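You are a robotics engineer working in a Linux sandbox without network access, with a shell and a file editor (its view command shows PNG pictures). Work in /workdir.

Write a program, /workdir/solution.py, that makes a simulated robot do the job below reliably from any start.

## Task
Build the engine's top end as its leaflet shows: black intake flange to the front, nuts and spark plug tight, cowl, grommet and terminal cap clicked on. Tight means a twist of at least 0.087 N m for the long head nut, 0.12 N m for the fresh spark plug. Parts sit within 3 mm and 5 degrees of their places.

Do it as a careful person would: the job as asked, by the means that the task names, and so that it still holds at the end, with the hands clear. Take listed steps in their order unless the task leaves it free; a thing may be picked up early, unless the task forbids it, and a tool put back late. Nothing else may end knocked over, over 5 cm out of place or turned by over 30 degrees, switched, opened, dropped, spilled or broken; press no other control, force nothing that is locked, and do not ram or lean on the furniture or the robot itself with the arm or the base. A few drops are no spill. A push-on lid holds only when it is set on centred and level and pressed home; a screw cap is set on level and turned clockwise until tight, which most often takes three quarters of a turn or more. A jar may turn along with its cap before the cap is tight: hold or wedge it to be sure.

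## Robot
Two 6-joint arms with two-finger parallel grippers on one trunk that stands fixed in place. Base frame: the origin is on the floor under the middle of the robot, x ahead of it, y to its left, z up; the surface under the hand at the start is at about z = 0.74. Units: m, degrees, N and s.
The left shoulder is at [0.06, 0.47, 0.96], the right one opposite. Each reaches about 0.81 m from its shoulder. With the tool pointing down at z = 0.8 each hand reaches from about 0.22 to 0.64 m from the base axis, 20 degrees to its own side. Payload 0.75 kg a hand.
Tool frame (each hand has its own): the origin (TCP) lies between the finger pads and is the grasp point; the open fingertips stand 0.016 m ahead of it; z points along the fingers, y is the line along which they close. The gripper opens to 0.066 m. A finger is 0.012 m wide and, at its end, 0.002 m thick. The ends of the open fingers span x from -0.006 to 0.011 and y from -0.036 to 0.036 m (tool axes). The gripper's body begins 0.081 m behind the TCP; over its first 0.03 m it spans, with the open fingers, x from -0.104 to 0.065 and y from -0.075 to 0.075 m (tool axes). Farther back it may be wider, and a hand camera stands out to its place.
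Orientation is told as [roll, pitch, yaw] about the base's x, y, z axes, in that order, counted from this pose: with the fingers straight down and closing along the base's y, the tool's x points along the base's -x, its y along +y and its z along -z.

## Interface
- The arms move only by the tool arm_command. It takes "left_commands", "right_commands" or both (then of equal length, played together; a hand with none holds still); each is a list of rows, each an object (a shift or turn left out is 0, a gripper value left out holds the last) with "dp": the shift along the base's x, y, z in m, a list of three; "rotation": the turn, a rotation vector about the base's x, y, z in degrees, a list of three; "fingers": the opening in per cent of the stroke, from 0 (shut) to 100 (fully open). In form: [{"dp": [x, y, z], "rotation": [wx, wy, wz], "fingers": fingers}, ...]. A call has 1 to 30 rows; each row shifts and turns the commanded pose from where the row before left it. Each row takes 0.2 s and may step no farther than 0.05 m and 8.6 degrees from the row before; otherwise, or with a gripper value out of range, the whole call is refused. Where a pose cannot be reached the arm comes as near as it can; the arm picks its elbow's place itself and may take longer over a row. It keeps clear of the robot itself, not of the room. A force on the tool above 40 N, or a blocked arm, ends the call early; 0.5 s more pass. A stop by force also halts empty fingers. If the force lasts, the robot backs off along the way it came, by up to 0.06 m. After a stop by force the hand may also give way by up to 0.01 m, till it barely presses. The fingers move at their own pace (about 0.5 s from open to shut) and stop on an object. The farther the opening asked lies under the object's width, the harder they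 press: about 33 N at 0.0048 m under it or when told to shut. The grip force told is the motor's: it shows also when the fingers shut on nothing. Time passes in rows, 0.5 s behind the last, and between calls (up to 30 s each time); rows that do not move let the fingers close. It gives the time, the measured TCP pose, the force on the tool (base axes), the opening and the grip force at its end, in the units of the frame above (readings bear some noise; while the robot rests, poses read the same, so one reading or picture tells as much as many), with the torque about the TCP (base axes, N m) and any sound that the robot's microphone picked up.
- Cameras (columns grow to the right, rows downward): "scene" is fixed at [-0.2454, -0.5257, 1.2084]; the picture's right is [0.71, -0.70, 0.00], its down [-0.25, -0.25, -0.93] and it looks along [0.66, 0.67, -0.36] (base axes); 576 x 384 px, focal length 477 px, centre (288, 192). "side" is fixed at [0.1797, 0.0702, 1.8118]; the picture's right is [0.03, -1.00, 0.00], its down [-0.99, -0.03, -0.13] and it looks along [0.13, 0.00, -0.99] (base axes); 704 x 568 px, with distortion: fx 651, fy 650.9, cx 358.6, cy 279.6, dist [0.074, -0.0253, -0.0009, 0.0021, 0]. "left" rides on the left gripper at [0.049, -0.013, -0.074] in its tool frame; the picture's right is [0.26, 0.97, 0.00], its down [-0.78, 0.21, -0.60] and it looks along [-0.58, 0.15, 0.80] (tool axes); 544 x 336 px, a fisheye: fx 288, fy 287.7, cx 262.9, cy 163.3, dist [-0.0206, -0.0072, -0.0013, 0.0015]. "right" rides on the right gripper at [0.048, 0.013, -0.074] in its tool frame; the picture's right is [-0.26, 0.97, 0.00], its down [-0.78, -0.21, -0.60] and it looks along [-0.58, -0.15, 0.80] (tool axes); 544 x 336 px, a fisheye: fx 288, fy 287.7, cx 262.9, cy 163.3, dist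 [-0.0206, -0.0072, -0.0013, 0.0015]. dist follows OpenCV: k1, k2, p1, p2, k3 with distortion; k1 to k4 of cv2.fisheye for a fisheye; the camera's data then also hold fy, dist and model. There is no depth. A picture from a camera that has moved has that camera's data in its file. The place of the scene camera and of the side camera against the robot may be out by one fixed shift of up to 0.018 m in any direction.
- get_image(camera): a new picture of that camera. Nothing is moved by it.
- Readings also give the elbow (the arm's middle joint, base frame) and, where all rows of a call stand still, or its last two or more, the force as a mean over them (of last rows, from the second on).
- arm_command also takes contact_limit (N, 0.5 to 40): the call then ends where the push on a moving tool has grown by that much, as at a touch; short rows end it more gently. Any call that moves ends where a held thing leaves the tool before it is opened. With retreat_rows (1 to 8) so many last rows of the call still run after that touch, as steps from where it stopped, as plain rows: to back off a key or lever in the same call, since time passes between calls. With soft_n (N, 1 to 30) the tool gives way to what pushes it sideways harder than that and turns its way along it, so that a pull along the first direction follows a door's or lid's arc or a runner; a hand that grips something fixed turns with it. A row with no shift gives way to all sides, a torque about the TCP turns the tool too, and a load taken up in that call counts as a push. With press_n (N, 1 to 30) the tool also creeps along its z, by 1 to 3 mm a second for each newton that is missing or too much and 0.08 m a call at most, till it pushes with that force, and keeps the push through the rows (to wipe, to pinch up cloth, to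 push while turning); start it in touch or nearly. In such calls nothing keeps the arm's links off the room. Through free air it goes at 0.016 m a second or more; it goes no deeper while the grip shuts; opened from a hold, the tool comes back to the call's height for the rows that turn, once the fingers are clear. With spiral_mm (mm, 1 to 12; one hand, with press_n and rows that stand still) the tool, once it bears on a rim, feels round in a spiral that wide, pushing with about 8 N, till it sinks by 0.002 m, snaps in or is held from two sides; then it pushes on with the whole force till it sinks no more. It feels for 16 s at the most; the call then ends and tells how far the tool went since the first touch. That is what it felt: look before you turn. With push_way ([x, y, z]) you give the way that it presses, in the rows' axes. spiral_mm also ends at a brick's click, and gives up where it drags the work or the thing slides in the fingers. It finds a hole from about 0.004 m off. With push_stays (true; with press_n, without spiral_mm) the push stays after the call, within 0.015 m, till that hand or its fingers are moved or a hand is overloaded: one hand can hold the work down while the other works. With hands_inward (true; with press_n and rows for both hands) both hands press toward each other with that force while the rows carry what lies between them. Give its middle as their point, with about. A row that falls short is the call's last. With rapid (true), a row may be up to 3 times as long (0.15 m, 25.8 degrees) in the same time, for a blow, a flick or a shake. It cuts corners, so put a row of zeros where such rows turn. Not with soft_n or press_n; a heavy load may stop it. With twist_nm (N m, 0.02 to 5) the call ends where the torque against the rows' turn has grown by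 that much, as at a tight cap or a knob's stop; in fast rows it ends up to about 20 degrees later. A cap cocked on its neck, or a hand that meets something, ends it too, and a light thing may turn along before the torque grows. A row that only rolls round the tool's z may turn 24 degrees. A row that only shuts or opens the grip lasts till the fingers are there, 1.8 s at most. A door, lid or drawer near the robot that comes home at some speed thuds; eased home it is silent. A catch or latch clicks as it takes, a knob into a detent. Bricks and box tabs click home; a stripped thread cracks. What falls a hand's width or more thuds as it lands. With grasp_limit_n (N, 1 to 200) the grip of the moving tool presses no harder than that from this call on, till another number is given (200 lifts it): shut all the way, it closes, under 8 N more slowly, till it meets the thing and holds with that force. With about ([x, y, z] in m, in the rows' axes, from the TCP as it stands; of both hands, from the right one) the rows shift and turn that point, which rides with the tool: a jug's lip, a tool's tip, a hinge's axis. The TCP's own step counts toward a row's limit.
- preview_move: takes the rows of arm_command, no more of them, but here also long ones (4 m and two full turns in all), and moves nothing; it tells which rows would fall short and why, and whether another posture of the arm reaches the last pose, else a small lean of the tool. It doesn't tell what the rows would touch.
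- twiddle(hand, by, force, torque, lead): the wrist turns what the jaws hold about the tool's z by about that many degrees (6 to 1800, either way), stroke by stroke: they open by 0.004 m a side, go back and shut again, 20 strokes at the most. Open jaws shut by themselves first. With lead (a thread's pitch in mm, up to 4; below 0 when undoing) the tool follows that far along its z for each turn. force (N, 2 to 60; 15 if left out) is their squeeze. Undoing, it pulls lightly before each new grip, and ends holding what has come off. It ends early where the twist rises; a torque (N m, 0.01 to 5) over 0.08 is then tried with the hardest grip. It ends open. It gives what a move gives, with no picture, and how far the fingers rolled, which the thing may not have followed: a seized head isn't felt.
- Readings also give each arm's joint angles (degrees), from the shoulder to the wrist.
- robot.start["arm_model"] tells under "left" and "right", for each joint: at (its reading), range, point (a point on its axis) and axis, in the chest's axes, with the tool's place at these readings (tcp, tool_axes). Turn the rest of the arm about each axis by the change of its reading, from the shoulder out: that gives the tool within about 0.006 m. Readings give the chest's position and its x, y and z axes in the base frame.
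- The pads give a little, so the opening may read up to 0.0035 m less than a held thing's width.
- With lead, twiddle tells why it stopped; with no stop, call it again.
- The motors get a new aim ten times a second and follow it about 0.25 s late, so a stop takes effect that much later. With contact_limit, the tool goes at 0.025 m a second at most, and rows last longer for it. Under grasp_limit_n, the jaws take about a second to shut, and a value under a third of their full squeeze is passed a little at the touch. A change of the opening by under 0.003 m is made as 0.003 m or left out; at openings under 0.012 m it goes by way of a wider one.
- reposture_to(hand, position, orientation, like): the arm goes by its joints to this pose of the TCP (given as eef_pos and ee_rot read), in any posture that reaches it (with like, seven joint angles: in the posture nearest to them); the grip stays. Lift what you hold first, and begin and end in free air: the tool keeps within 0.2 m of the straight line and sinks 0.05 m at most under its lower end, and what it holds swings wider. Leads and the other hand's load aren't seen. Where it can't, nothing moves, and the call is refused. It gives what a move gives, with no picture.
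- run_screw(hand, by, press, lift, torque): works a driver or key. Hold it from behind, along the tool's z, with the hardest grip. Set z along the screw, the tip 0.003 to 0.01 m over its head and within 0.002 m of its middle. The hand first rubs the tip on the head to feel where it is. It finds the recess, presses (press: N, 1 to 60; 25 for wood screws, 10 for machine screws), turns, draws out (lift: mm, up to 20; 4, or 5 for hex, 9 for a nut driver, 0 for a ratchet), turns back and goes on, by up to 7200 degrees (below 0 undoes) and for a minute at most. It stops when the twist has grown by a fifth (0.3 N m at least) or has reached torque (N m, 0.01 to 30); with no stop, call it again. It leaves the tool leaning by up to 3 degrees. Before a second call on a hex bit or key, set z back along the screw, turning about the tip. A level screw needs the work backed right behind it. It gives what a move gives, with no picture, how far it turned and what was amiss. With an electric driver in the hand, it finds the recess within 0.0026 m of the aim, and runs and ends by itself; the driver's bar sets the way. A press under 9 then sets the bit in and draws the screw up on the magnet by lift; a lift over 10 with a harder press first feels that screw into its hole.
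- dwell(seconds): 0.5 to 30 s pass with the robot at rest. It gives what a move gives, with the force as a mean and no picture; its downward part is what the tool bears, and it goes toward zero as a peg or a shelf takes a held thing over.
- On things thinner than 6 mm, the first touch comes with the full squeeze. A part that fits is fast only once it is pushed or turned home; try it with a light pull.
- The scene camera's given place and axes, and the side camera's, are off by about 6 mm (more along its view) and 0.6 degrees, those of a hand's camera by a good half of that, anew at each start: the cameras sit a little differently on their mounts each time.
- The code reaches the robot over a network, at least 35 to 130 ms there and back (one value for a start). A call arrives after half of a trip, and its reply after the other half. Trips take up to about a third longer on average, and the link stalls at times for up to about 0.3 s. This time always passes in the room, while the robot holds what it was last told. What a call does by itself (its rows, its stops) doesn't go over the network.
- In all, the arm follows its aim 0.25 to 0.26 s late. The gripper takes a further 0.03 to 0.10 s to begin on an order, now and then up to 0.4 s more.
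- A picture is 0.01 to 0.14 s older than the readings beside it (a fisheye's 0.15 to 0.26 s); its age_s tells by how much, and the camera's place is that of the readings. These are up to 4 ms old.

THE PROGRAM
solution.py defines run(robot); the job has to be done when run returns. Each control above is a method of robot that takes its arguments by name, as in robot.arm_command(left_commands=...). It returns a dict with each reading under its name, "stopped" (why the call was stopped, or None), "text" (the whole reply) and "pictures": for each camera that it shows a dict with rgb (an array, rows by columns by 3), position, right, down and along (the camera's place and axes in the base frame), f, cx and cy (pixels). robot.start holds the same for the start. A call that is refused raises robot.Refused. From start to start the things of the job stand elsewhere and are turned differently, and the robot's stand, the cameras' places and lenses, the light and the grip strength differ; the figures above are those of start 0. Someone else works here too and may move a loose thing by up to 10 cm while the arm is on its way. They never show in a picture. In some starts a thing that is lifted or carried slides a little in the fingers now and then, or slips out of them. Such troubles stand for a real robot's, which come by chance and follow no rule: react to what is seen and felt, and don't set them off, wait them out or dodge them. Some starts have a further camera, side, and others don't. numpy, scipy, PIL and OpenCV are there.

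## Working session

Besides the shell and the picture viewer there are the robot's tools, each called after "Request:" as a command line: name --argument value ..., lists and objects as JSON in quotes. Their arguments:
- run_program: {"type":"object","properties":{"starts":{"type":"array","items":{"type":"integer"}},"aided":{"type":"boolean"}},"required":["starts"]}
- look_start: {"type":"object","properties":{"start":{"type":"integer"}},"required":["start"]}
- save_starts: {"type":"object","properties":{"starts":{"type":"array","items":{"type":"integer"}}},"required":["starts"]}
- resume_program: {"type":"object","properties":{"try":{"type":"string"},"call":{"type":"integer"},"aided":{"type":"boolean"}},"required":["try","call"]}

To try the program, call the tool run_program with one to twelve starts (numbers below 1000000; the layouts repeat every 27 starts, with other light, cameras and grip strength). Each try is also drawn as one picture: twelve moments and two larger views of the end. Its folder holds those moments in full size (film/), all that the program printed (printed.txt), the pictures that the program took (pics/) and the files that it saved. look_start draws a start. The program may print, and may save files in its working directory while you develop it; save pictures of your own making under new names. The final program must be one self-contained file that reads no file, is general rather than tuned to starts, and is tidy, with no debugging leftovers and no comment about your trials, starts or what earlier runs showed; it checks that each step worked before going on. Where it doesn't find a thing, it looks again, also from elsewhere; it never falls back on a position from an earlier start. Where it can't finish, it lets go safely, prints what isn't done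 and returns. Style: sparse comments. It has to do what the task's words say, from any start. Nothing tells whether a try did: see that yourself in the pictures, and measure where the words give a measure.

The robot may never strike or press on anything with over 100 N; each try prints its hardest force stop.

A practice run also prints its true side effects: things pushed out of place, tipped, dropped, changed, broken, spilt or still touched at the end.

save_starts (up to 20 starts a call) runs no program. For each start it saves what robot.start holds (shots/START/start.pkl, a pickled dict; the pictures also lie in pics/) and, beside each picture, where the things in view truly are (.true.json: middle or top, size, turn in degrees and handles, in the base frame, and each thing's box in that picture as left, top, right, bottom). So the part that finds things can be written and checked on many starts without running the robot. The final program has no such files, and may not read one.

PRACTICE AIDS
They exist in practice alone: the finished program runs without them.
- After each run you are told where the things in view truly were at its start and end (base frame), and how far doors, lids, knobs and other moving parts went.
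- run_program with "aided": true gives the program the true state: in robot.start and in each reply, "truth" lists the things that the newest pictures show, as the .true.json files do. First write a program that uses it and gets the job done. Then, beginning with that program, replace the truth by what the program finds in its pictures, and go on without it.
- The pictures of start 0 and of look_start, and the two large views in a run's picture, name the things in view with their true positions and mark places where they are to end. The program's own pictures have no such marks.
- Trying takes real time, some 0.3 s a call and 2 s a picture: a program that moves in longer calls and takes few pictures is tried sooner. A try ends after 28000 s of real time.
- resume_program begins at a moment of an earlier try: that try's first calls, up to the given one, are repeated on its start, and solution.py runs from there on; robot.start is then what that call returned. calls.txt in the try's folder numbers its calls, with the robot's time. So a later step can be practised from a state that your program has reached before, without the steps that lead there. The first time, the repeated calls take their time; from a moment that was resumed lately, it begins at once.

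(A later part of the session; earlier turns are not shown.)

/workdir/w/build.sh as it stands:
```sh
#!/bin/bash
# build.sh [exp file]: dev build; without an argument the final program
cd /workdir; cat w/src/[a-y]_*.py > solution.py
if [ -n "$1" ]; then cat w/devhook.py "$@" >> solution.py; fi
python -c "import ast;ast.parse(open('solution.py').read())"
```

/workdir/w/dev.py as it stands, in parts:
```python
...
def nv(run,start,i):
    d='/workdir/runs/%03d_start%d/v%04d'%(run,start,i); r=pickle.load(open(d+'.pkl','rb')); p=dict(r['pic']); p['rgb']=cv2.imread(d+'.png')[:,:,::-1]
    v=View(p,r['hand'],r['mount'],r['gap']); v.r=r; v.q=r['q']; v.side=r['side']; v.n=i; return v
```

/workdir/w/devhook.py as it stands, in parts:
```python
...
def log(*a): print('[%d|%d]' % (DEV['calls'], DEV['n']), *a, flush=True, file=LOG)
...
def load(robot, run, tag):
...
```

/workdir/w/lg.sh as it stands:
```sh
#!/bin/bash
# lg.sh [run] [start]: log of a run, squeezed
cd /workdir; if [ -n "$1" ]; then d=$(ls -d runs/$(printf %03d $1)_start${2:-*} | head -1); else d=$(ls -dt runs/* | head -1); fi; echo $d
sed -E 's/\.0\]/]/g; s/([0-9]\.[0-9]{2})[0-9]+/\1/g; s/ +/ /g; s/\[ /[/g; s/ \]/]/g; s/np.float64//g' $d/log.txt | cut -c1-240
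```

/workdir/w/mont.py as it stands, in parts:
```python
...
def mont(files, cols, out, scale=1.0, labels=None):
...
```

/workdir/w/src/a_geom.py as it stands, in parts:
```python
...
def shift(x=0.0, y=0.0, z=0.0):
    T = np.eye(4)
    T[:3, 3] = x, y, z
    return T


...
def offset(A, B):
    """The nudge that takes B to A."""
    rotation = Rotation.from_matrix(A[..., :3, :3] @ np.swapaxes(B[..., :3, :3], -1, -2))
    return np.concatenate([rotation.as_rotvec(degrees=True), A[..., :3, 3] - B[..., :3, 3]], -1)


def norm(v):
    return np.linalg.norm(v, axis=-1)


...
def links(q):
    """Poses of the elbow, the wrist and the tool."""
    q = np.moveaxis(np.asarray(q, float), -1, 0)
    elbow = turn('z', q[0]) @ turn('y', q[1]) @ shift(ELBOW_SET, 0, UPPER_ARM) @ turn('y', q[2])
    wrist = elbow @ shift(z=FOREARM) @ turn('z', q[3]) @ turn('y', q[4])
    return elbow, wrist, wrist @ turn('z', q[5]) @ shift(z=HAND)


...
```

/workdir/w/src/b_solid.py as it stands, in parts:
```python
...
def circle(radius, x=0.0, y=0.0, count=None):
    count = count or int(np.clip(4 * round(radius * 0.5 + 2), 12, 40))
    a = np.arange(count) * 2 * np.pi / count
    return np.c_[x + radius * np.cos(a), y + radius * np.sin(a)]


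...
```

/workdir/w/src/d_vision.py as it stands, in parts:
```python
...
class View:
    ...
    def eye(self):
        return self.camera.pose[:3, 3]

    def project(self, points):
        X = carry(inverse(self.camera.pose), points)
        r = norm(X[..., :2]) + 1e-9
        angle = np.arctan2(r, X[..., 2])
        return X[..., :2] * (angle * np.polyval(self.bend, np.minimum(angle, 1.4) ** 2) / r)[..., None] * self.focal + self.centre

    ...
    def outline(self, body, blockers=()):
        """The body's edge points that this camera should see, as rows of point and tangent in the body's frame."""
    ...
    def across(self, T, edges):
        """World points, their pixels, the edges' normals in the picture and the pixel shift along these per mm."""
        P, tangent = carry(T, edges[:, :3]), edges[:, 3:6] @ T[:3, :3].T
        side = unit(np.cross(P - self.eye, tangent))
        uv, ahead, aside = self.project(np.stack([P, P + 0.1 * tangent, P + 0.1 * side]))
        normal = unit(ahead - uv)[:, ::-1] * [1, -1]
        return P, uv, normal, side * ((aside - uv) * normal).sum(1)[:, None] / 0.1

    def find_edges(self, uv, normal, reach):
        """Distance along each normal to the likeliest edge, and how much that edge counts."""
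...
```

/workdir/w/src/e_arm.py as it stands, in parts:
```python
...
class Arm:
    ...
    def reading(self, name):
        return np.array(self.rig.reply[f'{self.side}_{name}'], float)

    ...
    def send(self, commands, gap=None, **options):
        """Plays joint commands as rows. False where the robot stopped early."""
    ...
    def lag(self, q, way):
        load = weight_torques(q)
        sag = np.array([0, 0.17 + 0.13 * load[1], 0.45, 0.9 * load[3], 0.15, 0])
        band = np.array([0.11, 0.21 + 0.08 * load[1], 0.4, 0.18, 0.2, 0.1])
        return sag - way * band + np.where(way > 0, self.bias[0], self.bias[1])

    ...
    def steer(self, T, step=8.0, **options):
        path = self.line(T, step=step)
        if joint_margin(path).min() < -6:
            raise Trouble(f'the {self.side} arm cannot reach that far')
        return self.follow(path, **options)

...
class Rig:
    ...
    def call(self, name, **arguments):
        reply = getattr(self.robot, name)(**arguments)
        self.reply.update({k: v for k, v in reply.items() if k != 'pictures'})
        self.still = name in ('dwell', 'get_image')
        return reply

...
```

```bash
cd /workdir; cat > w/i1.py <<'EOF'
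import pickle,numpy as np,glob,sys
np.set_printoptions(precision=2,suppress=True,linewidth=200)
o=pickle.load(open(sorted(glob.glob('runs/*/single.pkl'))[-1],'rb'))
for J in range(6):
    R=[(s,(a-b)[j],(a-c1)[j],(c1-c0)[j],np.abs(np.delete(a-b,j)).max()) for j,s,b,a,c0,c1,_ in o if j==J]; R=np.array(R)[:17]
    print('joint',J,'err sd %.3f'%np.std(R[:,1]-R[:,0])); print(' ask',R[:,0]); print(' got',R[:,1]); print(' q-c',R[:,2]); print(' oth',R[:,4])
EOF
python w/i1.py
```

```text
joint 0 err sd 0.088
 ask [ 0.12  0.6  -0.12 -0.07 -0.07 -0.35 -0.07  0.35 -0.35  0.35 -0.6   0.35 -0.35  0.6  -0.6   0.12]
 got [ 0.2   0.75 -0.26 -0.18 -0.05 -0.4  -0.01  0.43 -0.41  0.21 -0.7   0.37 -0.4   0.69 -0.68  0.03]
 q-c [-0.15 -0.05  0.04  0.02  0.1   0.04  0.13 -0.06  0.06 -0.25 -0.   -0.15  0.01 -0.07 -0.05 -0.21]
 oth [0.47 0.18 0.12 0.12 0.05 0.49 0.03 0.14 0.49 0.1  0.16 0.28 0.22 0.58 0.31 0.11]
joint 1 err sd 0.187
 ask [ 0.12 -0.2  -0.6   0.6  -0.6   0.6  -0.6   0.35  0.07 -0.6   0.35  0.6  -0.2  -0.6   0.12  0.07]
 got [ 0.05 -0.01 -0.46  0.6  -0.33  0.48 -0.96  0.64  0.12 -0.46  0.09  0.75 -0.01 -0.73  0.06 -0.09]
 q-c [0.19 2.46 2.56 0.23 2.75 0.11 2.22 0.47 0.35 2.58 0.06 0.37 2.7  2.52 0.22 0.09]
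 oth [0.64 0.63 0.28 0.55 0.55 0.62 0.26 0.08 0.16 0.23 0.63 0.68 0.27 0.21 0.28 0.4 ]
joint 2 err sd 0.277
 ask [ 0.2  -0.6   0.2   0.6  -0.12 -0.35  0.35 -0.6   0.35 -0.6  -0.35  0.6  -0.2  -0.6   0.6  -0.12]
 got [ 0.26 -0.25  0.48  0.77 -0.39 -0.7   0.61 -0.82  0.52 -0.43 -0.42  0.4  -0.21 -0.95  1.27  0.13]
 q-c [0.01 1.54 0.26 0.26 1.06 0.87 0.41 0.87 0.43 1.17 1.   0.12 1.03 0.68 0.91 1.14]
 oth [0.32 0.07 0.16 0.23 0.35 0.27 0.09 0.55 0.63 0.19 0.24 0.25 0.1  0.6  0.49 0.07]
joint 3 err sd 0.147
 ask [ 0.2  -0.07 -0.12 -0.07 -0.35  0.07 -0.2   0.07  0.07 -0.2  -0.2   0.2  -0.2   0.2  -0.2   0.12 -0.07]
 got [ 0.11 -0.11 -0.02  0.   -0.24  0.01 -0.14  0.06  0.51 -0.36 -0.16  0.03 -0.29  0.36 -0.24  0.13 -0.28]
 q-c [-0.49 -0.03  0.1   0.15  0.25 -0.49  0.24 -0.48 -0.04  0.04  0.18 -0.48  0.06 -0.29  0.07 -0.37 -0.11]
 oth [0.04 0.22 0.13 0.   0.2  0.18 0.31 0.33 0.21 0.34 0.29 0.24 0.12 0.52 0.25 0.21 0.12]
joint 4 err sd 0.196
 ask [ 0.35 -0.6   0.35 -0.6   0.12  0.2   0.07 -0.12  0.12 -0.6   0.07  0.2   0.07 -0.2  -0.6   0.2   0.07]
 got [ 0.28 -0.73  0.73 -0.42 -0.09  0.41 -0.03 -0.   -0.18 -0.36  0.24  0.24  0.02 -0.57 -0.75  0.1   0.07]
 q-c [-0.38 -0.06  0.04  0.19 -0.4  -0.06 -0.29  0.2  -0.56  0.42 -0.22 -0.27 -0.35 -0.09 -0.02 -0.44 -0.38]
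 oth [0.09 0.33 0.45 0.35 0.17 0.52 0.11 0.61 0.35 0.05 0.22 0.53 0.04 0.14 0.21 0.09 0.05]
joint 5 err sd 0.158
 ask [-0.6   0.35  0.07  0.2   0.35 -0.35  0.12  0.2   0.07  0.12 -0.07  0.12 -0.6   0.2  -0.6   0.07]
 got [-0.72  0.48  0.01  0.    0.33 -0.41  0.45  0.37 -0.    0.33 -0.29  0.   -0.8   0.   -0.58  0.  ]
 q-c [ 0.26 -0.03 -0.17 -0.36 -0.34  0.28 -0.   -0.03 -0.2   0.03  0.09 -0.22  0.02 -0.4   0.16 -0.43]
 oth [0.19 0.06 0.17 0.   0.32 0.26 0.24 0.24 0.18 0.06 0.24 0.   0.36 0.07 0.23 0.  ]
```

```bash
cd /workdir; cat > w/i2.py <<'EOF'
exec(open('/workdir/w/dev.py').read())
o=pickle.load(open(sorted(glob.glob('runs/*/single.pkl'))[-1],'rb'))
for J in (5,3,4,1):
  print('joint',J)
  for j,s,b,a,c0,c1,_ in [x for x in o if x[0]==J][:9]:
    q=b.copy(); q[j]=a[j]
    print('%5.2f'%s,'dq',a-b,' unexplained pose',offset(links(a)[2],links(q)[2]))
EOF
python w/i2.py; grep -n "joint angles" -r w/*.py | head
```

```text
joint 5
-0.60 dq [-0.03 -0.03 -0.02  0.11 -0.19 -0.72]  unexplained pose [-0.11 -0.24 -0.02  0.5  -0.5   0.6 ]
 0.35 dq [-0.01  0.    0.    0.01 -0.06  0.48]  unexplained pose [-0.04 -0.05 -0.01  0.1  -0.2  -0.  ]
 0.07 dq [ 0.01  0.08 -0.15 -0.02  0.17  0.01]  unexplained pose [ 0.06  0.08  0.01 -0.    0.1   0.  ]
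 0.20 dq [0. 0. 0. 0. 0. 0.]  unexplained pose [0. 0. 0. 0. 0. 0.]
 0.35 dq [ 0.01  0.01  0.03 -0.02 -0.32  0.33]  unexplained pose [-0.23 -0.17  0.02  0.7  -0.7  -0.  ]
-0.35 dq [-0.01 -0.04  0.05 -0.05  0.26 -0.41]  unexplained pose [ 0.16  0.22 -0.02 -0.9   0.6  -0.1 ]
 0.12 dq [ 0.02 -0.02  0.08 -0.07 -0.24  0.45]  unexplained pose [-0.18 -0.07  0.03  0.4  -0.4  -0.1 ]
 0.20 dq [-0.01  0.02 -0.03 -0.02  0.24  0.37]  unexplained pose [ 0.15  0.17 -0.02 -0.6   0.4  -0.2 ]
 0.07 dq [ 0.01 -0.01  0.03 -0.03  0.18 -0.  ]  unexplained pose [ 0.13  0.15 -0.   -0.5   0.5  -0.2 ]
joint 3
 0.20 dq [-0.01 -0.01  0.01  0.11  0.01 -0.04]  unexplained pose [ 0.01  0.02  0.02 -0.17 -0.04  0.02]
-0.07 dq [-0.01 -0.01 -0.13 -0.11  0.22 -0.  ]  unexplained pose [ 0.06  0.06 -0.02 -0.32  0.15  0.68]
-0.12 dq [ 0.01  0.08 -0.11 -0.02  0.13  0.01]  unexplained pose [ 0.07  0.06 -0.    0.05  0.14 -0.2 ]
-0.07 dq [0. 0. 0. 0. 0. 0.]  unexplained pose [0. 0. 0. 0. 0. 0.]
-0.35 dq [ 0.   -0.13 -0.1  -0.24 -0.2   0.08]  unexplained pose [-0.31 -0.31 -0.07  0.71 -0.74  2.16]
 0.07 dq [-0.    0.09 -0.18  0.01  0.18 -0.12]  unexplained pose [ 0.05  0.09  0.1  -0.03 -0.03  0.  ]
-0.20 dq [-0.04 -0.26  0.31 -0.14 -0.28 -0.08]  unexplained pose [-0.18 -0.14  0.06 -0.35 -0.17  0.98]
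 0.07 dq [-0.02  0.02 -0.04  0.06  0.33 -0.06]  unexplained pose [ 0.22  0.22  0.02 -0.86  0.55 -0.19]
 0.07 dq [-0.02  0.21  0.03  0.51 -0.17 -0.13]  unexplained pose [ 0.04  0.07  0.11  0.12 -0.47 -2.14]
joint 4
 0.35 dq [ 0.   -0.08 -0.09  0.09  0.28 -0.03]  unexplained pose [-0.07 -0.17  0.03  0.44  0.    1.31]
-0.60 dq [ 0.03  0.01 -0.33 -0.25 -0.73  0.05]  unexplained pose [-0.4  -0.04 -0.02  0.33 -1.18  1.93]
 0.35 dq [ 0.01  0.45  0.13 -0.03  0.73  0.04]  unexplained pose [ 0.42  0.41 -0.03 -0.32  0.37 -5.34]
-0.60 dq [ 0.12  0.04 -0.07 -0.35 -0.42  0.13]  unexplained pose [-0.24  0.21  0.    0.23 -0.14  0.1 ]
 0.12 dq [-0.01 -0.09  0.17 -0.1  -0.09  0.02]  unexplained pose [-0.01  0.12 -0.03 -0.72  0.13 -0.08]
 0.20 dq [-0.01 -0.27  0.26  0.52  0.41  0.05]  unexplained pose [ 0.35 -0.4  -0.05  0.65  1.8   1.13]
 0.07 dq [ 0.04 -0.01  0.03 -0.11 -0.03  0.06]  unexplained pose [-0.06  0.08 -0.02 -0.07  0.07 -0.02]
-0.12 dq [-0.02  0.01 -0.02  0.61 -0.   -0.05]  unexplained pose [ 0.4  -0.44  0.03  1.39  1.21 -0.1 ]
 0.12 dq [-0.01 -0.07  0.35 -0.02 -0.18  0.  ]  unexplained pose [ 0.19  0.2  -0.01 -0.91  0.84 -1.32]
joint 1
 0.12 dq [-0.01  0.05  0.64  0.02 -0.18 -0.03]  unexplained pose [ 0.35  0.3   0.02 -1.1   1.1  -3.71]
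-0.20 dq [ 0.02 -0.01 -0.63  0.01  0.03 -0.06]  unexplained pose [-0.44 -0.4   0.08  1.6  -1.3   3.77]
-0.60 dq [ 0.04 -0.46 -0.02 -0.28  0.24  0.1 ]  unexplained pose [-0.02  0.33 -0.07 -0.88  0.18 -0.01]
 0.60 dq [ 0.    0.6   0.55 -0.06 -0.24  0.09]  unexplained pose [ 0.2   0.24 -0.08 -0.9   0.7  -3.11]
-0.60 dq [-0.02 -0.33 -0.55 -0.07  0.15 -0.09]  unexplained pose [-0.35 -0.2   0.06  0.57 -1.37  3.2 ]
 0.60 dq [ 0.    0.48  0.12 -0.11 -0.62  0.05]  unexplained pose [-0.44 -0.26 -0.02  0.88 -1.48 -0.23]
-0.60 dq [-0.05 -0.96  0.26  0.18  0.12  0.02]  unexplained pose [ 0.41  0.11 -0.08 -0.82  1.02 -1.68]
 0.35 dq [-0.03  0.64 -0.06  0.04 -0.08 -0.05]  unexplained pose [-0.08 -0.11  0.02  0.17 -0.47  0.41]
 0.07 dq [-0.02  0.12  0.16  0.05  0.12 -0.05]  unexplained pose [ 0.24  0.16  0.02 -0.7   0.69 -1.05]
w/t4.py:24:    out[st,h]=[(v.f,v.sc,v.R,v.t,v.R0,v.t0,v.r[h+'_eef_pos'],v.r[h+'_ee_rot'],v.r[h+'_joint angles'],v.r['qc'][h]) for v in vs]
```

```bash
cd /workdir; cat > w/x8.py <<'EOF'
def run(robot):
    b = load(robot, 19, 'overhead'); arm = b.rig.left; rng = np.random.default_rng(1)
    arm.steer(shift(z=35) @ arm.hand); b.rig.call('dwell', seconds=3); out = []
    for j, steps in ((4, (.8, .2, .2, -.3, -.3, -.2, -.2)), (2, (1.2, .2, .2, -.6, -.6, -.2, -.2)), (1, (-1, -.2, -.2, 1, 1, .2, .2)), (3, (.8, .2, .2, -.4, -.4, -.2)), (0, (.4, .1, .1, -.2, -.2, -.1))):
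        for s in steps:
            c = arm.command.copy(); c[j] += s; q0 = arm.q; arm.send([c]); r = [arm.q - q0]
            for t in (.5, .5, 2):
                b.rig.call('dwell', seconds=t); r.append(arm.q - q0)
            r = np.array(r); log(j, s, r[:, j], 'q-c %.2f' % (arm.q - c)[j], 'others %.2f' % np.abs(np.delete(r, j, 1)).max())
EOF
w/build.sh w/xm.py w/x8.py
```

```text
(no output)
```

Request:
resume_program --try "019_start0" --call 348 --aided true

```text
start 0: the program ran to its end; ended at 647 s after 134 calls; force stops 0; side effects: top end head is still touched; picture: runs/021_start0/film.png
truly, at the start (base frame, m): base gasket middle [0.305, 0.3, 0.756], turned -90.0 degrees; cylinder barrel middle [0.309, 0.404, 0.764], turned -166.0 degrees; copper head gasket middle [0.304, 0.21, 0.756], turned -88.0 degrees; cylinder head middle [0.531, 0.213, 0.754], turned 114.0 degrees; head washer middle [0.281, -0.141, 0.747], turned -85.0 degrees; head washer middle [0.285, -0.173, 0.756], turned -90.0 degrees; head washer middle [0.284, -0.205, 0.747], turned -88.0 degrees; head washer middle [0.285, -0.251, 0.751], turned -88.0 degrees; long head nut middle [0.427, -0.07, 0.748], turned -81.0 degrees; long head nut middle [0.264, -0.065, 0.748], turned -127.0 degrees; long head nut middle [0.351, -0.142, 0.748], turned -102.0 degrees; long head nut middle [0.319, -0.155, 0.748], turned -92.0 degrees; fresh spark plug middle [0.415, -0.12, 0.767], turned -90.0 degrees; red cowl middle [0.45, -0.223, 0.761], turned 48.0 degrees; cowl grommet middle [0.507, -0.106, 0.747], turned -97.0 degrees; terminal cap middle [0.56, -0.138, 0.756], turned -68.0 degrees
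truly, at the end (base frame, m): base gasket middle [0.441, 0.03, 0.823], turned 90.0 degrees; cylinder barrel middle [0.437, 0.03, 0.848], turned -90.0 degrees; copper head gasket middle [0.441, 0.03, 0.872], turned -90.0 degrees; cylinder head middle [0.444, 0.036, 0.957], turned 91.0 degrees; head washer middle [0.281, -0.141, 0.747], turned -85.0 degrees; head washer middle [0.285, -0.173, 0.756], turned -90.0 degrees; head washer middle [0.284, -0.205, 0.747], turned -88.0 degrees; head washer middle [0.285, -0.251, 0.751], turned -88.0 degrees; long head nut middle [0.427, -0.07, 0.748], turned -81.0 degrees; long head nut middle [0.264, -0.065, 0.748], turned -127.0 degrees; long head nut middle [0.351, -0.142, 0.748], turned -102.0 degrees; long head nut middle [0.319, -0.155, 0.748], turned -92.0 degrees; fresh spark plug middle [0.415, -0.12, 0.767], turned -90.0 degrees; red cowl middle [0.45, -0.223, 0.761], turned 48.0 degrees; cowl grommet middle [0.507, -0.106, 0.747], turned -97.0 degrees; terminal cap middle [0.56, -0.138, 0.756], turned -68.0 degrees
```

```bash
cd /workdir; w/lg.sh
```

```text
runs/021_start0
[354|0] 4 0.8 [0.52 0.52 0.52 0.52] q-c -0.37 others 0.06
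[358|0] 4 0.2 [0.04 0.08 0.08 0.08] q-c -0.48 others 0.12
[362|0] 4 0.2 [0.38 0.41 0.43 0.43] q-c -0.25 others 0.14
[366|0] 4 -0.3 [0.12 0.14 0.14 0.14] q-c 0.18 others 0.24
[370|0] 4 -0.3 [0.02 0.02 0.02 0.04] q-c 0.52 others 0.47
[374|0] 4 -0.2 [-0.2 -0.38 -0.38 -0.38] q-c 0.34 others 0.27
[378|0] 4 -0.2 [-0.14 -0.14 -0.14 -0.14] q-c 0.40 others 0.25
[382|0] 2 1.2 [1.11 1.07 1.07 1.11] q-c 0.30 others 0.41
[386|0] 2 0.2 [0.5 0.5 0.5 0.5] q-c 0.60 others 0.17
[390|0] 2 0.2 [0. 0. 0. 0.] q-c 0.40 others 0.02
[394|0] 2 -0.6 [0.04 0.04 0.04 0.04] q-c 1.04 others 0.19
[398|0] 2 -0.6 [-0.73 -0.74 -0.74 -0.74] q-c 0.91 others 0.22
[402|0] 2 -0.2 [-0.29 -0.32 -0.32 -0.32] q-c 0.79 others 0.26
[406|0] 2 -0.2 [-0.6 -0.73 -0.73 -0.73] q-c 0.26 others 0.16
[410|0] 1 -1 [-0.41 -0.44 -0.44 -0.44] q-c 2.58 others 0.26
[414|0] 1 -0.2 [-0.17 -0.2 -0.2 -0.2] q-c 2.58 others 0.21
[418|0] 1 -0.2 [-0.04 -0.04 -0.04 -0.04] q-c 2.74 others 0.08
[422|0] 1 1 [-0.1 -0.18 -0.18 -0.16] q-c 1.58 others 0.42
[426|0] 1 1 [-0.03 -0.03 -0.03 -0.03] q-c 0.55 others 0.28
[430|0] 1 0.2 [0.15 0.26 0.26 0.26] q-c 0.61 others 0.28
[434|0] 1 0.2 [0.02 0.02 0.02 0.02] q-c 0.43 others 0.02
[438|0] 3 0.8 [0.59 0.62 0.62 0.62] q-c -0.27 others 0.18
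[442|0] 3 0.2 [0.11 0.11 0.11 0.11] q-c -0.36 others 0.09
[446|0] 3 0.2 [0.42 0.42 0.42 0.42] q-c -0.15 others 0.11
[450|0] 3 -0.4 [-0.42 -0.42 -0.42 -0.42] q-c -0.17 others 0.17
[454|0] 3 -0.4 [-0.28 -0.28 -0.28 -0.28] q-c -0.04 others 0.08
[458|0] 3 -0.2 [0. 0. 0. 0.] q-c 0.16 others 0.00
[462|0] 0 0.4 [0.34 0.38 0.38 0.38] q-c -0.02 others 0.34
[466|0] 0 0.1 [0.08 0.08 0.08 0.08] q-c -0.04 others 0.12
[470|0] 0 0.1 [0.11 0.13 0.13 0.13] q-c -0.01 others 0.13
[474|0] 0 -0.2 [0. 0. 0. 0.] q-c 0.19 others 0.00
[478|0] 0 -0.2 [-0.18 -0.19 -0.19 -0.19] q-c 0.20 others 0.19
[482|0] 0 -0.1 [-0.13 -0.13 -0.13 -0.13] q-c 0.18 others 0.18
```

```bash
cd /workdir; cat > w/x8.py <<'EOF'
def run(robot):
    b = load(robot, 19, 'overhead'); arm = b.rig.left; rng = np.random.default_rng(1)
    arm.steer(shift(z=35) @ arm.hand); b.rig.call('dwell', seconds=1)
    def go(tag, cs):
        q0 = arm.q; arm.send(cs); log(tag, 'dq', arm.q - q0, 'q-c', arm.q - arm.command, arm.reading('force'), arm.reading('torque'))
    for k in range(5): go('zero', [arm.command])
    for k in range(3): go('zero x8', [arm.command] * 8)
    c0 = arm.command.copy(); e = np.eye(6)
    for k in range(8): go('q4', [c0 + (-1) ** k * 1.0 * e[4]])
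    for k in range(6): go('q5', [c0 + (-1) ** k * 1.0 * e[5]])
    c0 = arm.q - arm.lag(arm.q, np.zeros(6)); go('centre', [c0])
    for k in range(6): go('q1', [c0 + (-1) ** k * 2.0 * e[1]])
    for k in range(4): go('q1 slow', list(np.linspace(arm.command, c0 + (-1) ** k * 2.0 * e[1], 7)[1:]))
EOF
w/build.sh w/xm.py w/x8.py
```

```text
(no output)
```

Request:
resume_program --try "019_start0" --call 348 --aided true

```text
start 0: the program ran to its end; ended at 494 s after 35 calls; force stops 0; side effects: top end head is still touched; picture: runs/022_start0/film.png
truly, at the start (base frame, m): base gasket middle [0.305, 0.3, 0.756], turned -90.0 degrees; cylinder barrel middle [0.309, 0.404, 0.764], turned -166.0 degrees; copper head gasket middle [0.304, 0.21, 0.756], turned -88.0 degrees; cylinder head middle [0.531, 0.213, 0.754], turned 114.0 degrees; head washer middle [0.281, -0.141, 0.747], turned -85.0 degrees; head washer middle [0.285, -0.173, 0.756], turned -90.0 degrees; head washer middle [0.284, -0.205, 0.747], turned -88.0 degrees; head washer middle [0.285, -0.251, 0.751], turned -88.0 degrees; long head nut middle [0.427, -0.07, 0.748], turned -81.0 degrees; long head nut middle [0.264, -0.065, 0.748], turned -127.0 degrees; long head nut middle [0.351, -0.142, 0.748], turned -102.0 degrees; long head nut middle [0.319, -0.155, 0.748], turned -92.0 degrees; fresh spark plug middle [0.415, -0.12, 0.767], turned -90.0 degrees; red cowl middle [0.45, -0.223, 0.761], turned 48.0 degrees; cowl grommet middle [0.507, -0.106, 0.747], turned -97.0 degrees; terminal cap middle [0.56, -0.138, 0.756], turned -68.0 degrees
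truly, at the end (base frame, m): base gasket middle [0.441, 0.03, 0.823], turned 90.0 degrees; cylinder barrel middle [0.437, 0.03, 0.848], turned -90.0 degrees; copper head gasket middle [0.441, 0.03, 0.872], turned -90.0 degrees; cylinder head middle [0.441, 0.034, 0.965], turned 91.0 degrees; head washer middle [0.281, -0.141, 0.747], turned -85.0 degrees; head washer middle [0.285, -0.173, 0.756], turned -90.0 degrees; head washer middle [0.284, -0.205, 0.747], turned -88.0 degrees; head washer middle [0.285, -0.251, 0.751], turned -88.0 degrees; long head nut middle [0.427, -0.07, 0.748], turned -81.0 degrees; long head nut middle [0.264, -0.065, 0.748], turned -127.0 degrees; long head nut middle [0.351, -0.142, 0.748], turned -102.0 degrees; long head nut middle [0.319, -0.155, 0.748], turned -92.0 degrees; fresh spark plug middle [0.415, -0.12, 0.767], turned -90.0 degrees; red cowl middle [0.45, -0.223, 0.761], turned 48.0 degrees; cowl grommet middle [0.507, -0.106, 0.747], turned -97.0 degrees; terminal cap middle [0.56, -0.138, 0.756], turned -68.0 degrees
```

```bash
cd /workdir; w/lg.sh
```

```text
runs/022_start0
[351|0] zero dq [0. 0. 0. 0. 0. 0.] q-c [0.02 2.21 0.98 -0.32 0.06 -0.01] [-0.3 0.4 -3.1] [-0.1 -0.01 0.]
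[352|0] zero dq [0. 0. 0. 0. 0. 0.] q-c [0.02 2.21 0.98 -0.32 0.06 -0.01] [0. 0.2 -3.3] [-0.07 0.01 0.06]
[353|0] zero dq [0. 0. 0. 0. 0. 0.] q-c [0.02 2.21 0.98 -0.32 0.06 -0.01] [0. -0.4 -3.4] [-0.08 -0.07 0.]
[354|0] zero dq [0. 0. 0. 0. 0. 0.] q-c [0.02 2.21 0.98 -0.32 0.06 -0.01] [0.7 -0.2 -3.3] [-0.12 -0.04 -0.01]
[355|0] zero dq [0. 0. 0. 0. 0. 0.] q-c [0.02 2.21 0.98 -0.32 0.06 -0.01] [0.1 -0.2 -3.2] [-0.1 -0.06 0.02]
[356|0] zero x8 dq [0. 0. -0.02 0. 0.02 -0.] q-c [0.02 2.21 0.96 -0.32 0.08 -0.01] [0.8 -0.6 -2.7] [-0.08 -0.05 0.]
[357|0] zero x8 dq [0. 0. 0. 0. 0. 0.] q-c [0.02 2.21 0.96 -0.32 0.08 -0.01] [-0.3 0.2 -3.7] [-0.1 -0.04 -0.01]
[358|0] zero x8 dq [0. 0. 0. 0. 0. 0.] q-c [0.02 2.21 0.96 -0.32 0.08 -0.01] [0.4 0.3 -3.2] [-0.07 -0.06 0.01]
[359|0] q4 dq [-0.02 -0.26 0.21 0.18 0.27 -0.07] q-c [0. 1.96 1.17 -0.14 -0.65 -0.08] [3.4 -2.9 -2.8] [-0.14 -0.06 0.01]
[360|0] q4 dq [0.02 0.06 -0.15 0.15 -1. 0.07] q-c [0.02 2.01 1.02 0.01 0.35 -0.02] [-0.1 -0.4 -3.3] [0.05 0.1 -0.01]
[361|0] q4 dq [-0.01 0.07 -0.29 0.03 1.34 -0.] q-c [0.01 2.08 0.73 0.04 -0.31 -0.02] [2.3 -2.8 -1.8] [-0.07 -0.03 -0.02]
[362|0] q4 dq [0.01 -0.08 0.12 -0.19 -1.48 0.05] q-c [0.02 2. 0.84 -0.15 0.21 0.03] [1.6 -1.6 -3.1] [0.06 0.06 0.02]
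[363|0] q4 dq [-0. -0.04 0.05 0.07 1.52 -0.03] q-c [0.02 1.96 0.89 -0.08 -0.27 0.] [1.7 -1.3 -2.5] [-0.08 -0.05 -0.02]
[364|0] q4 dq [0.01 0.08 -0.19 -0.18 -1.43 0.05] q-c [0.03 2.04 0.7 -0.25 0.3 0.06] [2.1 -1.6 -1.1] [0.09 0.06 0.]
[365|0] q4 dq [0. 0.01 -0.02 -0.01 1.42 -0.] q-c [0.03 2.06 0.68 -0.27 -0.28 0.05] [4.1 -3.4 -2.] [-0.06 -0.04 0.]
[366|0] q4 dq [-0.03 0.04 -0.06 0.26 -1.66 -0.05] q-c [0.01 2.1 0.62 -0. 0.06 0.01] [2.5 -3.9 -1.5] [0.02 0.09 0.03]
[367|0] q5 dq [0.02 0.02 -0. -0.07 0.34 0.88] q-c [0.02 2.12 0.62 -0.07 -0.61 -0.11] [5.9 -7. 0.9] [0. -0.06 0.02]
[368|0] q5 dq [0.01 -0.03 0.03 -0.05 0.66 -1.88] q-c [0.04 2.09 0.65 -0.13 0.06 0.01] [1.9 -2. -1.6] [-0.02 0.01 -0.01]
[369|0] q5 dq [-0.02 0.01 -0.02 0.09 -0.14 1.83] q-c [0.02 2.11 0.62 -0.03 -0.09 -0.16] [4.5 -4.6 -0.6] [0.03 0.05 0.02]
[370|0] q5 dq [-0.01 0.02 -0.05 -0.04 0.11 -1.57] q-c [0.02 2.13 0.57 -0.08 0.02 0.27] [1.7 -2.7 -2.] [-0.08 -0.07 -0.02]
[371|0] q5 dq [-0. -0.06 0.31 -0.13 -0.36 1.5] q-c [0.01 2.07 0.88 -0.21 -0.34 -0.22] [5.2 -5.1 0.3] [0.07 0. 0.01]
[372|0] q5 dq [-0.01 -0.12 -0.09 0.08 0.52 -1.43] q-c [-0. 1.96 0.79 -0.13 0.18 0.35] [-0.7 0.9 -2.9] [-0.07 -0.01 0.]
[373|0] centre dq [0.01 0.06 -0.14 0.19 0.27 -0.53] q-c [0.08 1.45 0.65 0.02 0.14 -0.25] [-1.9 1.9 -2.3] [-0.06 -0.02 -0.01]
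[374|0] q1 dq [0.02 0.69 0.16 -0.05 -0.33 0.31] q-c [0.09 0.14 0.81 -0.04 -0.19 0.06] [-0.6 0.5 -0.2] [0.01 0.03 0.02]
[375|0] q1 dq [-0.02 -1.74 0.07 -0.06 0.34 -0.08] q-c [0.07 2.4 0.87 -0.1 0.15 -0.02] [0.5 -0.2 -3.5] [-0.1 -0.08 -0.01]
[376|0] q1 dq [-0.01 1.75 0.24 0. -0.26 0.04] q-c [0.06 0.15 1.11 -0.1 -0.11 0.02] [-1.3 1.9 -0.5] [0.07 0.05 0.]
[377|0] q1 dq [0.02 -1.47 -0.65 -0.01 0.4 -0.03] q-c [0.08 2.68 0.46 -0.1 0.28 -0.01] [0.6 -0.1 -2.8] [-0.03 -0.08 0.01]
[378|0] q1 dq [-0.03 1.99 0.34 0.06 -0.3 -0.01] q-c [0.05 0.67 0.81 -0.04 -0.02 -0.01] [-5. 6.5 -3.1] [-0.03 -0.01 0.]
[379|0] q1 dq [0.02 -2.1 -0.31 -0.04 0.27 -0.01] q-c [0.07 2.57 0.5 -0.08 0.26 -0.02] [1.1 -2.1 -1.7] [-0.07 -0.08 0.01]
[380|0] q1 slow dq [-0.01 2. 0.53 0.03 -0.29 0.02] q-c [0.06 0.57 1.02 -0.06 -0.04 -0.] [-3.9 5.9 -3.] [-0.08 -0.05 0.02]
[381|0] q1 slow dq [0.02 -2.1 -0.41 -0.01 0.18 -0.] q-c [0.08 2.47 0.61 -0.07 0.14 -0.] [4.2 -4.4 -0.7] [0.05 0.02 0.01]
[382|0] q1 slow dq [-0.02 1.88 0.5 0.09 -0.54 0.02] q-c [0.06 0.35 1.11 0.02 -0.4 0.01] [-0.9 1.9 -1.1] [-0.01 -0.05 0.]
[383|0] q1 slow dq [-0.05 -2.07 -0.4 0.05 0.35 0.01] q-c [0.01 2.28 0.71 0.07 -0.04 0.02] [2.6 -3.5 -1.8] [-0.09 -0.02 -0.01]
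```

```bash
cd /workdir; cat >> w/dev.py <<'EOF'
def crop(v,P,R,size=450,gamma=.75):
    c=v.project(np.array(P,float)); s=size/2/(R*288/norm(np.array(P)-v.eye))
    A=np.array([[-s,0,size/2+s*c[0]],[0,-s,size/2+s*c[1]]]); a=cv2.warpAffine(np.ascontiguousarray(v.rgb[:,:,::-1]),A,(size,size),flags=cv2.INTER_CUBIC)
    return ((a/255.)**gamma*255).astype(np.uint8),A
def over(v,P,R,bodies,size=450,gamma=.75):
    a,A=crop(v,P,R,size,gamma)
    for b in bodies:
        e=v.outline(b,bodies)
        if len(e):
            _,uv,n,_=v.across(b.pose,e); d,t=v.find_edges(uv,n,1.5)
            for p,k in zip(uv,(t>.15)&(abs(d)<.8)): cv2.circle(a,tuple(int(x) for x in (A@np.r_[p,1])*16),16,(0,255,0) if k else (255,0,255),-1,cv2.LINE_AA,4)
    return a
EOF
cat > w/i3.py <<'EOF'
exec(open('/workdir/w/dev.py').read())
ims=[crop(nv(19,0,23),(0,0,175),48,660)[0],crop(nv(19,0,16),(91,183,14),48,660)[0]]
mont(ims,2,'w/m.png')
EOF
python w/i3.py; cat w/h6.py | head -60
```

```text
exec(open('/workdir/w/dev.py').read())
def bolt(r): return [(x,y,r) for x,y in STUDS]
M={}
M['base']=lambda p,v:Shape(Solid(rectangle(p['L'],p['W'],p['r']),0,1.5,holes=[(0,0,p['R'])]+[(x*p['s']/20,y*p['s']/20,p['h']) for x,y in STUDS])),dict(L=56,W=60,r=6.3,R=18.7,h=3.65,s=20),'L W r R h s'
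M['copper']=lambda p,v:Shape(Solid(rectangle(p['L'],p['W'],p['r']),0,1,holes=[(0,0,p['R'])]+[(x*p['s']/20,y*p['s']/20,p['h']) for x,y in STUDS])),dict(L=54,W=54,r=6.,R=17.5,h=3.65,s=20),'L W r R h s'
M['barrel']=lambda p,v:Shape(Solid(rectangle(p['L'],p['W'],p['r']),p['z0'],p['z1'],holes=[(0,0,p['R'])]+bolt(p['h']),show='tbsc'),
   Solid(rectangle(p['l'],p['l'],p['r2']),p['z1'],48,holes=[(0,0,p['R'])]+bolt(p['h']),show='thc'),
   Solid(rectangle(p['fh'],p['fw'],3),29,p['fx'],place=shift(z=p['fz'])@turn('y',-90),holes=[(0,0,p['port'])],show='tsh')),dict(L=58,W=64,r=8,z0=2.,z1=45.5,R=17,h=3.4,l=54,r2=6,fh=22,fw=28,fx=35,fz=24,port=6),'L W r z0 z1 R h l r2 fh fw fx fz port'
M['head']=lambda p,v:Shape(Solid(rectangle(p['L'],p['W'],p['r']),p['z0'],p['z1'],holes=bolt(p['h']),show='tbshc'),
   rod(p['R'],p['z1'],p['H'],holes=[(0,0,p['b'])],show='tbshc')),dict(L=58,W=64,r=8,z0=1,z1=14,h=3.4,R=11,H=28,b=7.2),'L W r z0 z1 h R H b'
M['cowl']=lambda p,v:Shape(Solid(rectangle(p['L'],p['W'],p['r']),0,p['z1'],show='tbs'),rod(p['R'],p['z1'],p['H'],holes=[(0,0,p['b'])],show='tshc'),
   *[Solid(rectangle(p['sl'],p['sw'],y=s*p[k]),p['z1']-.1,p['z1'],show='t') for s in (1,-1) for k in ('s1','s2')]),dict(L=65,W=71,r=8,z1=34,R=18,H=43,b=14.5,sl=40.3,sw=2.6,s1=22.6,s2=28.1),'L W r z1 R H b sl sw s1 s2'
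M['grommet']=lambda p,v:Shape(rod(p['R'],p['z1'],p['H'],holes=[(0,0,p['b'])],show='tbsh'),rod(p['r'],0,p['z1'],holes=[(0,0,p['b'])],show='bsh')),dict(R=21,z1=7.,H=15,b=11,r=14),'R z1 H b r'
M['cap']=lambda p,v:Shape(rod(p['R'],0,p['z1'],show='bs'),rod(p['R'],p['z1'],p['H'],p['r'],show='tbs')),dict(R=8.7,z1=30.5,H=33,r=6.5),'R z1 H r'
M['nut']=lambda p,v:Shape(Solid(polygon(p['F'],6),0,p['H'],holes=[(0,0,p['b'])],show='tbshc',pitch=1.)),dict(F=10,H=16,b=3),'F H b'
M['washer']=lambda p,v:Shape(rod(p['R'],0,p['H'],holes=[(0,0,p['b'])],pitch=1.)),dict(R=7,H=1.6,b=3.25),'R H b'
M['plug']=lambda p,v:Shape(rod(p['r0'],0,p['z0'],show='bs'),rod(p['r1'],p['z0'],p['z1'],show='bs'),Solid(polygon(p['F'],6),p['z1'],p['z2'],show='tbsc'),rod(p['r2'],p['z2'],p['z3'],p['r3'],show='s'),
   rod(p['r3'],p['z3'],p['z4'],show='ts'),rod(p['r4'],p['z4'],p['H'],show='ts')),dict(r0=7,z0=7,r1=9,z1=12,F=19,z2=19,r2=7.5,z3=28,r3=5.5,z4=41,r4=3,H=47),'r0 z0 r1 z1 F z2 r2 z3 r3 z4 r4 H'
HT=dict(base=1.5,copper=1,barrel=48,head=28,cowl=43,grommet=15,cap=33,nut=16,washer=1.6,plug=47)
CAL=pickle.load(open('/workdir/w/cal3.pkl','rb'))
def recal(v,st):
    sh,val,m=CAL[st,v.side]; c=Calibration(sh); c.values=val; v.hand.local=c.hand(v.q); v.camera.local=m; return v
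def go(key):
    make,par,names=M[key]; groups={}
    for run,st in ((14,0),(15,5)):
        for i,n,p,y,t in pickle.load(open('runs/%03d_start%d/index.pkl'%(run,st),'rb')):
            k=n.split()[0] if 'gasket' in n else n.split()[-1]
            if k==key and not(key=='cowl' and i>74) and not (key=='washer' and t>5): groups.setdefault((run,st,tuple(p),y,t),[]).append(i)
    pairs=[];free={}
    for (run,st,p,y,t),idx in groups.items():
        V=[recal(nv(run,st,i),st) for i in idx]; sh=make(par,None); best=None
        for yaw in ([y+90] if t<5 else [y+a for a in (0,90,180,270)]):
          for spin in ((0,30) if key in('nut','plug') else (0,)):
            b=Frame(shift(*p)@turn('z',yaw)@turn('y',90*(t>5))@turn('z',spin)@shift(z=-HT[key]/2),sh)
            s,_=refine([(v,b) for v in V],{b:(b.local.copy(),spread(3,3))},reaches=(8,6,5,4,3,2))
            if best is None or share(s)>best[0]: best=share(s),b
        b=best[1]; free[b]=(b.local.copy(),spread(1,2))
        for v in V: pairs.append((v,b)); free[v.hand]=(v.hand.local.copy(),spread(.15,.6))
        b.p=np.array(p)
    print(key,end=' '); fitshape(make,par,names.split(),pairs,free,reaches=(5,4,3,3,2,2,1.5,1.5))
    for b in dict.fromkeys(b for v,b in pairs): print('    mid-truth',carry(b.pose,[0,0,HT[key]/2])-b.p,'lean %.1f'%lean(b.pose))
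    return [drawv(v,[b],300,gamma=.7) for v,b in pairs]
if __name__=='__main__':
    ims=[]
    for k in sys.argv[1:]:
        a=go(k); ims+=[a[i] for i in np.linspace(0,len(a)-1,5).astype(int)]
    mont(ims,5,'w/m.png')
```

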